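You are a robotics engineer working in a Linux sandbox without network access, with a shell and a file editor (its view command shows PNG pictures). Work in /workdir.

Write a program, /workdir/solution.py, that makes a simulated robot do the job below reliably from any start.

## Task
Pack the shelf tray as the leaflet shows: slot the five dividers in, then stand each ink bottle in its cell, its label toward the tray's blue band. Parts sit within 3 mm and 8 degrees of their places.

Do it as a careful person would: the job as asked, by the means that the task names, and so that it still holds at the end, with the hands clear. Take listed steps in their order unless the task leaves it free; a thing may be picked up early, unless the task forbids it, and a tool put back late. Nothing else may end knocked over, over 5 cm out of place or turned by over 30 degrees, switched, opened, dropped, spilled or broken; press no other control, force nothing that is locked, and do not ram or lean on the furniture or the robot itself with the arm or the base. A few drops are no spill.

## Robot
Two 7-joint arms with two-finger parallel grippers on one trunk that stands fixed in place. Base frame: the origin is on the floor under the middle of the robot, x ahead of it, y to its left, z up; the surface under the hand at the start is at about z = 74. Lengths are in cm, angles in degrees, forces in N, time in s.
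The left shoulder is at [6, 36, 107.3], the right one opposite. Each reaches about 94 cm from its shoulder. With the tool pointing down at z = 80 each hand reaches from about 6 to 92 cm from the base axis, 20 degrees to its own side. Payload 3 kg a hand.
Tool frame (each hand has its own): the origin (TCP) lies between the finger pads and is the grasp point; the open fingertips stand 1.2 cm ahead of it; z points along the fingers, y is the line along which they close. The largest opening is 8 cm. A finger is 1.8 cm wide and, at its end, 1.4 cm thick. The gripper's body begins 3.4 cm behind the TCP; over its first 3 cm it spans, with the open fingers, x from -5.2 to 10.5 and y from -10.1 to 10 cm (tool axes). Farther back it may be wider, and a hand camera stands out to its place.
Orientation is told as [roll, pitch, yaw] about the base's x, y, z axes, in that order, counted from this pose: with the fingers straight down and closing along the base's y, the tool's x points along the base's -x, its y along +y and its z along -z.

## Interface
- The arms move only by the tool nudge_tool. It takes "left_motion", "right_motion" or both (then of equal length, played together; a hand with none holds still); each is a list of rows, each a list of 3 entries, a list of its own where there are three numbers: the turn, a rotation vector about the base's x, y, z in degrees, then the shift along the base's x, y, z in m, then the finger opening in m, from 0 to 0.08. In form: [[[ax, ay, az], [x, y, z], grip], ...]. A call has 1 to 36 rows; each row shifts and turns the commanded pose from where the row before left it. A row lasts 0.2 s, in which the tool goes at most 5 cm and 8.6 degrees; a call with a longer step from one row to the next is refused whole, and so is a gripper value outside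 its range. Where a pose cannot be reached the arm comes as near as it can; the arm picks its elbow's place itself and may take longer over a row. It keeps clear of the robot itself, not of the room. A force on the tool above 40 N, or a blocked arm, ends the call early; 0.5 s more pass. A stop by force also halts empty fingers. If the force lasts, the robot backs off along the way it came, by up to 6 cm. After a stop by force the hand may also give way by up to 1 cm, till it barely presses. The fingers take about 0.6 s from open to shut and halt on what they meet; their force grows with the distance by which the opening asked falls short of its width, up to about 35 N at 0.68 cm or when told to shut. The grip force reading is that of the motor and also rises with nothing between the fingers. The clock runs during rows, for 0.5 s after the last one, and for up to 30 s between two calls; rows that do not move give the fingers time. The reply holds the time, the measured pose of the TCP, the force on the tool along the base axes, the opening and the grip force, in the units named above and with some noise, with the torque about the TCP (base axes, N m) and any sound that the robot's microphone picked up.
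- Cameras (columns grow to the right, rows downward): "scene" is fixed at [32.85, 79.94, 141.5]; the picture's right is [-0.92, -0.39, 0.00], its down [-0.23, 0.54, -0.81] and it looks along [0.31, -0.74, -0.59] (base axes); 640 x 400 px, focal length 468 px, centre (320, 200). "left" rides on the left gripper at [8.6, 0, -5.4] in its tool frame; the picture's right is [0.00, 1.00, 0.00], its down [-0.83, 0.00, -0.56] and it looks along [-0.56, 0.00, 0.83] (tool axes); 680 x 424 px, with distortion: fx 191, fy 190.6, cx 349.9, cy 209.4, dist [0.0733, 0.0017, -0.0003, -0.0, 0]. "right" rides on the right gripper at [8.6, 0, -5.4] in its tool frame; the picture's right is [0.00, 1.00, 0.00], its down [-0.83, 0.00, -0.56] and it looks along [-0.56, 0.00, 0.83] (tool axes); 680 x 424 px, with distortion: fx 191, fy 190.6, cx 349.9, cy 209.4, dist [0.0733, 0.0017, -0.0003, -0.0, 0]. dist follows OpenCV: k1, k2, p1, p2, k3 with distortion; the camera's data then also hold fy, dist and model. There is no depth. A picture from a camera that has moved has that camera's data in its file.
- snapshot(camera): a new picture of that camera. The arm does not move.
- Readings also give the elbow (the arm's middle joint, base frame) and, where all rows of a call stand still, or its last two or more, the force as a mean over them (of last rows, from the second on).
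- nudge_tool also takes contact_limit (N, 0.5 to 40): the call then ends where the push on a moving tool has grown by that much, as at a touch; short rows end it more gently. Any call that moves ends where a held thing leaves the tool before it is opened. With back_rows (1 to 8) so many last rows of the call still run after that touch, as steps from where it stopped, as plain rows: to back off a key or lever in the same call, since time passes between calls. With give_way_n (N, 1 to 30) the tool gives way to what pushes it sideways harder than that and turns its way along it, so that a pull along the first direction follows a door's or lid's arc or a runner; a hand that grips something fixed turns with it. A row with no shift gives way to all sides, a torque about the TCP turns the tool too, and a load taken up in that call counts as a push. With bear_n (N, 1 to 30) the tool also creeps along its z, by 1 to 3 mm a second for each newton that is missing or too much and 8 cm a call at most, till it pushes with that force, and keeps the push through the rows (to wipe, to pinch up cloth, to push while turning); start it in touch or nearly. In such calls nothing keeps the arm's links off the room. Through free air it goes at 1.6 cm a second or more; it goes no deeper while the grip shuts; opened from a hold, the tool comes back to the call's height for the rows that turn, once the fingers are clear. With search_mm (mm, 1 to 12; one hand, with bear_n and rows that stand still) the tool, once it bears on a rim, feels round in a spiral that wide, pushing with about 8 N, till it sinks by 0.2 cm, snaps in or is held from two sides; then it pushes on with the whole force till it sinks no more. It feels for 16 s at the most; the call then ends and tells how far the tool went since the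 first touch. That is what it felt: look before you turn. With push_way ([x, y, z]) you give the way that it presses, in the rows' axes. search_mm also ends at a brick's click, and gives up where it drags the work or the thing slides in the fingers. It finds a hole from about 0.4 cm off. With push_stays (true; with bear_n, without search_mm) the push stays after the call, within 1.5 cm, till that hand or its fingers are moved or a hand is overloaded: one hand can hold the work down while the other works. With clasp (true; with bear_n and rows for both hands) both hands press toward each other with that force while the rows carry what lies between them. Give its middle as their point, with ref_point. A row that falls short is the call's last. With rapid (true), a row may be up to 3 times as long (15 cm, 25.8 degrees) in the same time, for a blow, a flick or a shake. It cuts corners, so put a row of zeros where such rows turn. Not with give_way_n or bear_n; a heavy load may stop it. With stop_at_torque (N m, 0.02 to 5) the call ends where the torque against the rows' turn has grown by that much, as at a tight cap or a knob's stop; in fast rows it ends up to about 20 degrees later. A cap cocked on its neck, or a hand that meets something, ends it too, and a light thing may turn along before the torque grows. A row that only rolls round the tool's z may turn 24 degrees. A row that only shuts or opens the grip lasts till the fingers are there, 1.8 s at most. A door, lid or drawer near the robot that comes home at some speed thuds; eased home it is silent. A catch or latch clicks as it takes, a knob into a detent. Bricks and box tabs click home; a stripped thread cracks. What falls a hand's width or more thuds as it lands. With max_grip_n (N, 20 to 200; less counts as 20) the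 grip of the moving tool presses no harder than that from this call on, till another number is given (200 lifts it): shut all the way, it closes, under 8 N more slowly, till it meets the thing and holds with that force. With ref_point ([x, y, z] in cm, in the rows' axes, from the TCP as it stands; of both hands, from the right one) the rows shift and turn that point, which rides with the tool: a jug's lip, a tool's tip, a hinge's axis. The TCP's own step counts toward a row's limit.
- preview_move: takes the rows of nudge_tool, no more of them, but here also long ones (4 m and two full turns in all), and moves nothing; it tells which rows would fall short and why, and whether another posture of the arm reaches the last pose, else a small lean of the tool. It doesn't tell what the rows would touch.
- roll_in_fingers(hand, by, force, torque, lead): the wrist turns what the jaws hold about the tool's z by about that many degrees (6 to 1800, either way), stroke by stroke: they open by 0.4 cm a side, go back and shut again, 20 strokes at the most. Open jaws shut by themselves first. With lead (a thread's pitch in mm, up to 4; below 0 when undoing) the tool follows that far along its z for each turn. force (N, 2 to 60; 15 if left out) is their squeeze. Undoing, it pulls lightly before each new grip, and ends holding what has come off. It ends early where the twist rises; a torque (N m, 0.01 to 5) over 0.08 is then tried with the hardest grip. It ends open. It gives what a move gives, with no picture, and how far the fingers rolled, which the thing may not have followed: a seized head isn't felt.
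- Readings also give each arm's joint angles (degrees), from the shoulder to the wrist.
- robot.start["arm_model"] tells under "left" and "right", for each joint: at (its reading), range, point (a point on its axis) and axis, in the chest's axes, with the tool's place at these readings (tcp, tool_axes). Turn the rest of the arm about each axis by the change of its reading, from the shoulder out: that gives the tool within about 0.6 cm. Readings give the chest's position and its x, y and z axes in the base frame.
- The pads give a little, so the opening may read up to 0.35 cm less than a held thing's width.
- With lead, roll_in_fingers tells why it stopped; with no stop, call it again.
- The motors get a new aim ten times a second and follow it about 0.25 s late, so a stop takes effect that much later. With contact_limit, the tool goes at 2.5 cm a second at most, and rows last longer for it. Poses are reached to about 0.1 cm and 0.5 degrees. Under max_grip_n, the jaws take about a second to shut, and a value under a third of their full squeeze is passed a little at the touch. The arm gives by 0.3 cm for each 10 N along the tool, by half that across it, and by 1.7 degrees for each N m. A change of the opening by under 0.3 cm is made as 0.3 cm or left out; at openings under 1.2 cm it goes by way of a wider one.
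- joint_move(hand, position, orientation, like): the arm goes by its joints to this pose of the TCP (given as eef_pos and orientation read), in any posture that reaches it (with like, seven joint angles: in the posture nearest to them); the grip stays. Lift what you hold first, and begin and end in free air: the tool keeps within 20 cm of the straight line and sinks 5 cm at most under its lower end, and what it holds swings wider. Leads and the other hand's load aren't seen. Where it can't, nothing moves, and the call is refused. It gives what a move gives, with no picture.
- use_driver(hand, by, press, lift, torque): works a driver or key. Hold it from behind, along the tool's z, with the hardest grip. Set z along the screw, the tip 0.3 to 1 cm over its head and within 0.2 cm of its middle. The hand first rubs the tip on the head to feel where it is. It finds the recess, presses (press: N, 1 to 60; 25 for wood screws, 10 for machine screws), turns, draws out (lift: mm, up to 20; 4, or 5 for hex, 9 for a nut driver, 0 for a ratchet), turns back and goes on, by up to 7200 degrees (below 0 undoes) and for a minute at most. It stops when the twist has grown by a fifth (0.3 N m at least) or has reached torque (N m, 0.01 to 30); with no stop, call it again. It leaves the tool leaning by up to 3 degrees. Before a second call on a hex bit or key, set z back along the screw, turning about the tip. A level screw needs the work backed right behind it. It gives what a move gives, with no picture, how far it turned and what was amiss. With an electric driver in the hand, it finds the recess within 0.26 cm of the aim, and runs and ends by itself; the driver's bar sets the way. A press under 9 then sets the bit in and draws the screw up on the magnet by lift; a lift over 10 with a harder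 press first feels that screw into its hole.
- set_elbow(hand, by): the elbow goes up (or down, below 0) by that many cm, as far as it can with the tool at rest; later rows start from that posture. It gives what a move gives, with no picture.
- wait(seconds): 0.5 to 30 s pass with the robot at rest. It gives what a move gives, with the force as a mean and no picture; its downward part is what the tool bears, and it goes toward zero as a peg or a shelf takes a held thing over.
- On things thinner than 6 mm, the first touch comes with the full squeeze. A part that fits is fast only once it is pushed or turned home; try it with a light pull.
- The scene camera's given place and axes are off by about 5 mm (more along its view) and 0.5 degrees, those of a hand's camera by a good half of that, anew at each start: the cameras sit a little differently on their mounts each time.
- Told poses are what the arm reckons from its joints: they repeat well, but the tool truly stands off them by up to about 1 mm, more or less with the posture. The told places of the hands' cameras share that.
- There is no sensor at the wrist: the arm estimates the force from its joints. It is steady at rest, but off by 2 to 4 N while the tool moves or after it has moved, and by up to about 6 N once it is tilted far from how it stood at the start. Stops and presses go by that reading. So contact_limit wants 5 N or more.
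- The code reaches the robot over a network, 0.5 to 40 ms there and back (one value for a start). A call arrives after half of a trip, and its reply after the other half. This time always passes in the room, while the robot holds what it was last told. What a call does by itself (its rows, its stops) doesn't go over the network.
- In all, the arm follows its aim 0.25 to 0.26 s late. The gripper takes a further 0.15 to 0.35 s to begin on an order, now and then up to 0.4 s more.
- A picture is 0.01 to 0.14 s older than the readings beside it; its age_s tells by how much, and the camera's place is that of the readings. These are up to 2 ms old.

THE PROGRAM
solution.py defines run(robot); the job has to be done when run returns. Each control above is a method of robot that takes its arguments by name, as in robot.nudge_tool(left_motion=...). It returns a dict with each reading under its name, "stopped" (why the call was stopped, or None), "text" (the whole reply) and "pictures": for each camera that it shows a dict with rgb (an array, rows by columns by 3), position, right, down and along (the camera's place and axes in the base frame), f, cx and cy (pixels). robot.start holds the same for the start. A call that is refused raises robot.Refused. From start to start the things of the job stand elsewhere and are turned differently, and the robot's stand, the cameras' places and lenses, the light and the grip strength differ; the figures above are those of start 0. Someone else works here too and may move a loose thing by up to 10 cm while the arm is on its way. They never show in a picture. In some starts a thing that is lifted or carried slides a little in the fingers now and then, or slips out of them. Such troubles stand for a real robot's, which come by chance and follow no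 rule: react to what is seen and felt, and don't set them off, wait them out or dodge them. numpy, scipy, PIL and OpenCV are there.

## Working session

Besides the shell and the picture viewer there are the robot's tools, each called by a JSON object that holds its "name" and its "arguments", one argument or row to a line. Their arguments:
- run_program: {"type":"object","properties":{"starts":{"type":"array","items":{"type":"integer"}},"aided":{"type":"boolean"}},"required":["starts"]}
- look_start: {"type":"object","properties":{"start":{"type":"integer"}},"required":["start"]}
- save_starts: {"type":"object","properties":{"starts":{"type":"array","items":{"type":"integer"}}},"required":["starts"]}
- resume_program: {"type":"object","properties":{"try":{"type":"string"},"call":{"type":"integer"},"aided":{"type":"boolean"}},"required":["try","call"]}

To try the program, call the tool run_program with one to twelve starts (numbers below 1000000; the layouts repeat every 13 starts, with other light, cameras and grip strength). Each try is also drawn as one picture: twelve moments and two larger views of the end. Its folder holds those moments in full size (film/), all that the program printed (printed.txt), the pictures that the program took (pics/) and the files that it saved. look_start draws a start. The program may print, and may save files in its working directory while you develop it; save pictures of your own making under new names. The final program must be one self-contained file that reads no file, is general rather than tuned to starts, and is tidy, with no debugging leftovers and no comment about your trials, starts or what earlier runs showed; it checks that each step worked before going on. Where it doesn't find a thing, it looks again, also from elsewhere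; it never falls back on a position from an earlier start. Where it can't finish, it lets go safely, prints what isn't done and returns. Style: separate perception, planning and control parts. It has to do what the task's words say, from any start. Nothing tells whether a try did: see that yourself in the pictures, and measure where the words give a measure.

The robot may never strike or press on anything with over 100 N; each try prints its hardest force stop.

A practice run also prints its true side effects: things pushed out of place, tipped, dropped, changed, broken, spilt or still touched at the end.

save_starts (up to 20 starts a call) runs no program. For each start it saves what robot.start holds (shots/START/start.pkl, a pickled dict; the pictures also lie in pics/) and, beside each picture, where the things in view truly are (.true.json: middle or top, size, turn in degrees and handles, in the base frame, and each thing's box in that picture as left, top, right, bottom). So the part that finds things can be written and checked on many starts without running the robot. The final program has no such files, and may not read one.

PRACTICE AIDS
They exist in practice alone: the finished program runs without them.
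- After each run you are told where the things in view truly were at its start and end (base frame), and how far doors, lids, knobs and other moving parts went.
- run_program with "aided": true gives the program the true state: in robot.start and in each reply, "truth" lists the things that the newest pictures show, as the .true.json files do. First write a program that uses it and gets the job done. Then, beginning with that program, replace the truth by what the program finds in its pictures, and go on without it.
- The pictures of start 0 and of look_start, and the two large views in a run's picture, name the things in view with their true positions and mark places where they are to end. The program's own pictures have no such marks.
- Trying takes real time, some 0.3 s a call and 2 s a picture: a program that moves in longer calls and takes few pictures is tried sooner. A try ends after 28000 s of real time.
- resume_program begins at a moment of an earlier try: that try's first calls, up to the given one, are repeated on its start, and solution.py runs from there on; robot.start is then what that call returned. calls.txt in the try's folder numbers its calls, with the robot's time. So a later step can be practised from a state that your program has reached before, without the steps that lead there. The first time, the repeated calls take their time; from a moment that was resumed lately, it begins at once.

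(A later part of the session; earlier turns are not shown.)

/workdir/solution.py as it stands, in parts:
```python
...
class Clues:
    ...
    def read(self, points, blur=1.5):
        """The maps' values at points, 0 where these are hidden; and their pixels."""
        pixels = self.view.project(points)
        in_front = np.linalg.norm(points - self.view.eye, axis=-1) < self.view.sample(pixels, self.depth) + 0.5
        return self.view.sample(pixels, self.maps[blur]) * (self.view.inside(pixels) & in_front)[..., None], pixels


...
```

View /workdir/runs/044_start247/film.png

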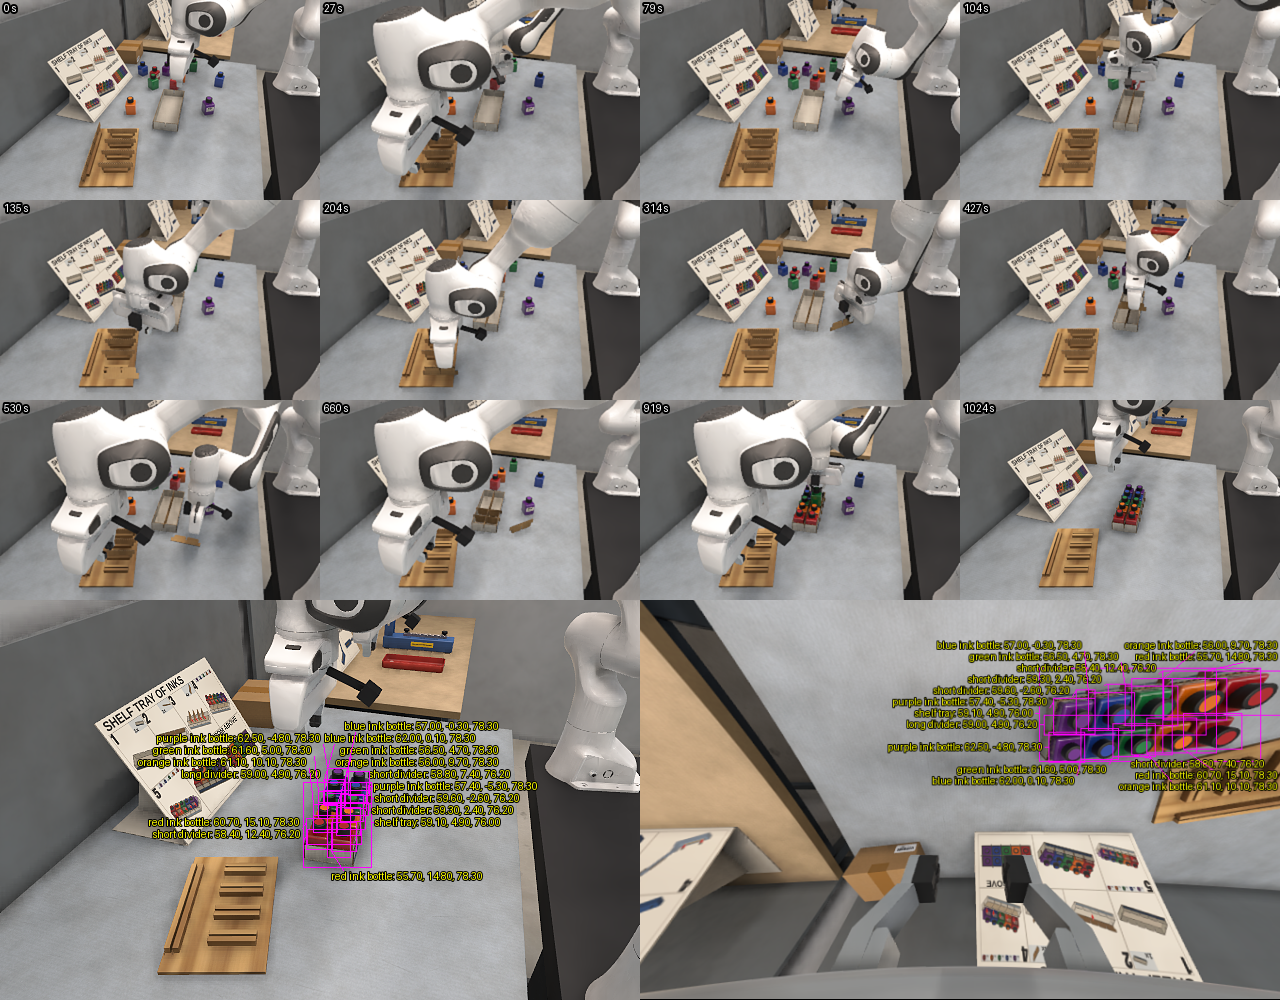

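```bash
cd /workdir && cat > dev/m44.py <<'EOF'
import numpy as np
D={
244:"54.1 7.8 69|54.1 7.8 -111|51.4 0.8 -21|53.2 5.5 -21|55.0 10.1 -21|56.8 14.7 -21|48.3 -0.7 69|52.9 -2.5 68|50.1 4.0 69|54.6 2.3 65|51.9 8.6 69|56.4 6.9 71|53.6 13.3 68|58.2 11.6 70|55.3 18.1 69|60.1 16.2 70",
245:"65.1 8.8 3|65.1 8.8 3|57.6 8.5 -87|62.6 8.7 -87|67.6 8.9 -87|72.6 9.2 -87|55.3 5.7 2|55.2 10.8 3|60.4 6.1 4|60.0 11.1 3|65.3 6.3 3|65.1 11.3 2|70.4 6.4 2|70.1 11.6 2|75.1 6.9 3|75.0 11.8 3",
246:"47.9 3.4 121|47.9 3.4 -59|51.8 -3.1 -149|49.2 1.2 -149|46.6 5.5 -149|44.0 9.8 -148|55.2 -3.9 121|51.0 -6.4 121|48.5 -2.3 122|52.7 0.3 122|45.8 1.9 121|50.1 4.7 121|47.4 9.1 121|43.3 6.2 121|44.8 13.2 121|40.7 10.6 120",
247:"59.1 4.9 -85|59.0 4.9 -85|59.3 2.4 -175|58.4 12.4 5|58.8 7.4 4|59.6 -2.6 5|60.7 15.1 -86|55.7 14.8 -86|56.0 9.7 -85|61.1 10.1 -85|56.5 4.7 -86|61.6 5.0 -85|62.0 0.1 -85|57.0 -0.3 -85|62.5 -4.8 -84|57.4 -5.3 -86",
248:"68.4 4.4 -170|68.4 4.4 10|75.7 5.7 -80|70.9 4.9 -80|65.8 4.0 -80|61.0 3.2 -80|77.9 8.6 -170|78.6 3.8 -171|72.9 7.9 -170|73.8 2.8 -170|67.8 7.0 -172|69.0 2.0 -170|63.8 1.1 -169|62.9 6.0 -170|59.1 0.3 -170|57.9 5.2 -170",
249:"53.3 9.7 -9|53.3 9.7 -9|45.9 10.8 -99|50.8 10.1 -99|55.8 9.2 -99|60.7 8.5 -99|43.8 13.6 -9|43.2 8.6 -10|48.0 7.9 -9|48.7 12.9 -8|52.9 7.1 -11|53.8 12.2 -8|58.7 11.3 -9|57.9 6.4 -11|62.8 5.6 -8|63.6 10.5 -8",
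250:"75.6 5.0 -89|75.6 5.0 -89|75.5 12.5 1|75.6 7.5 1|75.6 2.5 1|75.7 -2.5 1|73.0 15.1 -90|78.0 15.1 -90|72.9 10.2 -90|77.9 10.1 -90|73.0 5.1 -89|77.9 5.0 -89|78.2 0.0 -89|73.3 0.0 -90|78.2 -4.8 -89|73.2 -4.9 -89",
251:"55.6 13.0 99|55.5 13.0 -81|56.7 5.6 9|55.9 10.5 9|55.2 15.5 9|54.4 20.4 9|59.4 3.6 101|54.7 2.7 98|58.8 8.5 100|53.9 7.7 99|58.0 13.4 99|53.1 12.7 98|57.3 18.3 98|52.4 17.5 99|56.3 23.2 99|51.6 22.4 99",
252:"73.0 -0.5 -177|73.0 -0.5 3|80.4 -0.1 -87|75.5 -0.4 -87|70.5 -0.6 -87|65.5 -0.9 -87|83.1 -2.5 -177|82.9 2.5 -177|77.8 2.3 -177|78.2 -2.6 -176|73.0 2.0 -177|73.2 -2.9 -178|68.0 1.8 -176|68.1 -3.2 -176|63.1 -3.4 -176|63.0 1.6 -177",
253:"49.9 9.9 -17|49.9 9.9 -17|42.7 12.2 -107|47.5 10.6 -108|52.3 9.1 -108|57.1 7.7 -107|39.7 10.5 -18|41.2 15.3 -18|44.3 9.0 -18|45.9 13.7 -18|50.8 12.3 -18|49.2 7.5 -19|55.4 10.8 -18|53.9 6.1 -17|58.8 4.6 -18|60.3 9.3 -17",
254:"60.8 5.0 -86|60.8 5.0 -86|60.2 12.5 4|60.6 7.5 4|61.0 2.6 4|61.3 -2.4 4|62.4 15.3 -85|57.5 14.8 -86|62.9 10.2 -86|57.9 9.8 -86|58.2 4.8 -86|63.3 5.3 -85|58.7 -0.1 -85|63.7 0.2 -86|63.9 -4.8 -85|59.0 -5.1 -85",
255:"61.8 7.5 -156|61.8 7.5 -156|68.6 10.6 -66|64.1 8.6 -66|59.4 6.5 -66|54.9 4.4 -66|72.0 9.4 -157|70.0 13.9 -157|67.4 7.3 -155|65.4 11.8 -156|62.8 5.3 -160|60.7 9.8 -156|56.3 7.7 -155|58.2 3.2 -156|51.7 5.9 -155|53.7 1.0 -156"}
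exec('for s,t'+open('dev/m41.py').read().split('for s,t')[1])
EOF
python3 dev/m44.py; for s in $(seq 244 255); do echo "== $s"; cat runs/044_start$s/printed.txt | head -20; done; grep -n "open(\|np.load\|pickle\|truth\|imwrite" solution.py | head
```

```text
244 15 places; worst 0.16 cm 4 deg
245 15 places; worst 0.24 cm 1 deg
246 15 places; worst 0.23 cm 1 deg
247 15 places; worst 0.18 cm 1 deg
248 15 places; worst 0.23 cm 2 deg
249 15 places; worst 0.26 cm 2 deg
250 15 places; worst 0.27 cm 1 deg
251 15 places; worst 0.25 cm 2 deg
252 15 places; worst 0.17 cm 1 deg
253 15 places; worst 0.17 cm 2 deg
254 15 places; worst 0.25 cm 1 deg
255 15 places; worst 0.19 cm 4 deg
== 244
Setback: the purple bottle slipped out of the fingers.
The tray is packed.
== 245
Setback: the red bottle slipped out of the fingers.
Setback: the red bottle slipped out of the fingers.
The tray is packed.
== 246
Setback: the red bottle is not where it was.
Setback: the green bottle slipped out of the fingers.
The tray is packed.
== 247
Setback: the short divider slipped out of the fingers.
Setback: the fingers did not get the short divider.
Setback: the short divider has slid too far in the fingers.
Setback: the short divider did not go in.
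Setback: the blue bottle is not where it was.
The tray is packed.
== 248
The tray is packed.
== 249
Setback: the green bottle slipped out of the fingers.
The tray is packed.
== 250
The tray is packed.
== 251
Setback: the green bottle is not where it was.
The tray is packed.
== 252
Setback: the blue bottle is not where it was.
The tray is packed.
== 253
The tray is packed.
== 254
The tray is packed.
== 255
The tray is packed.
```

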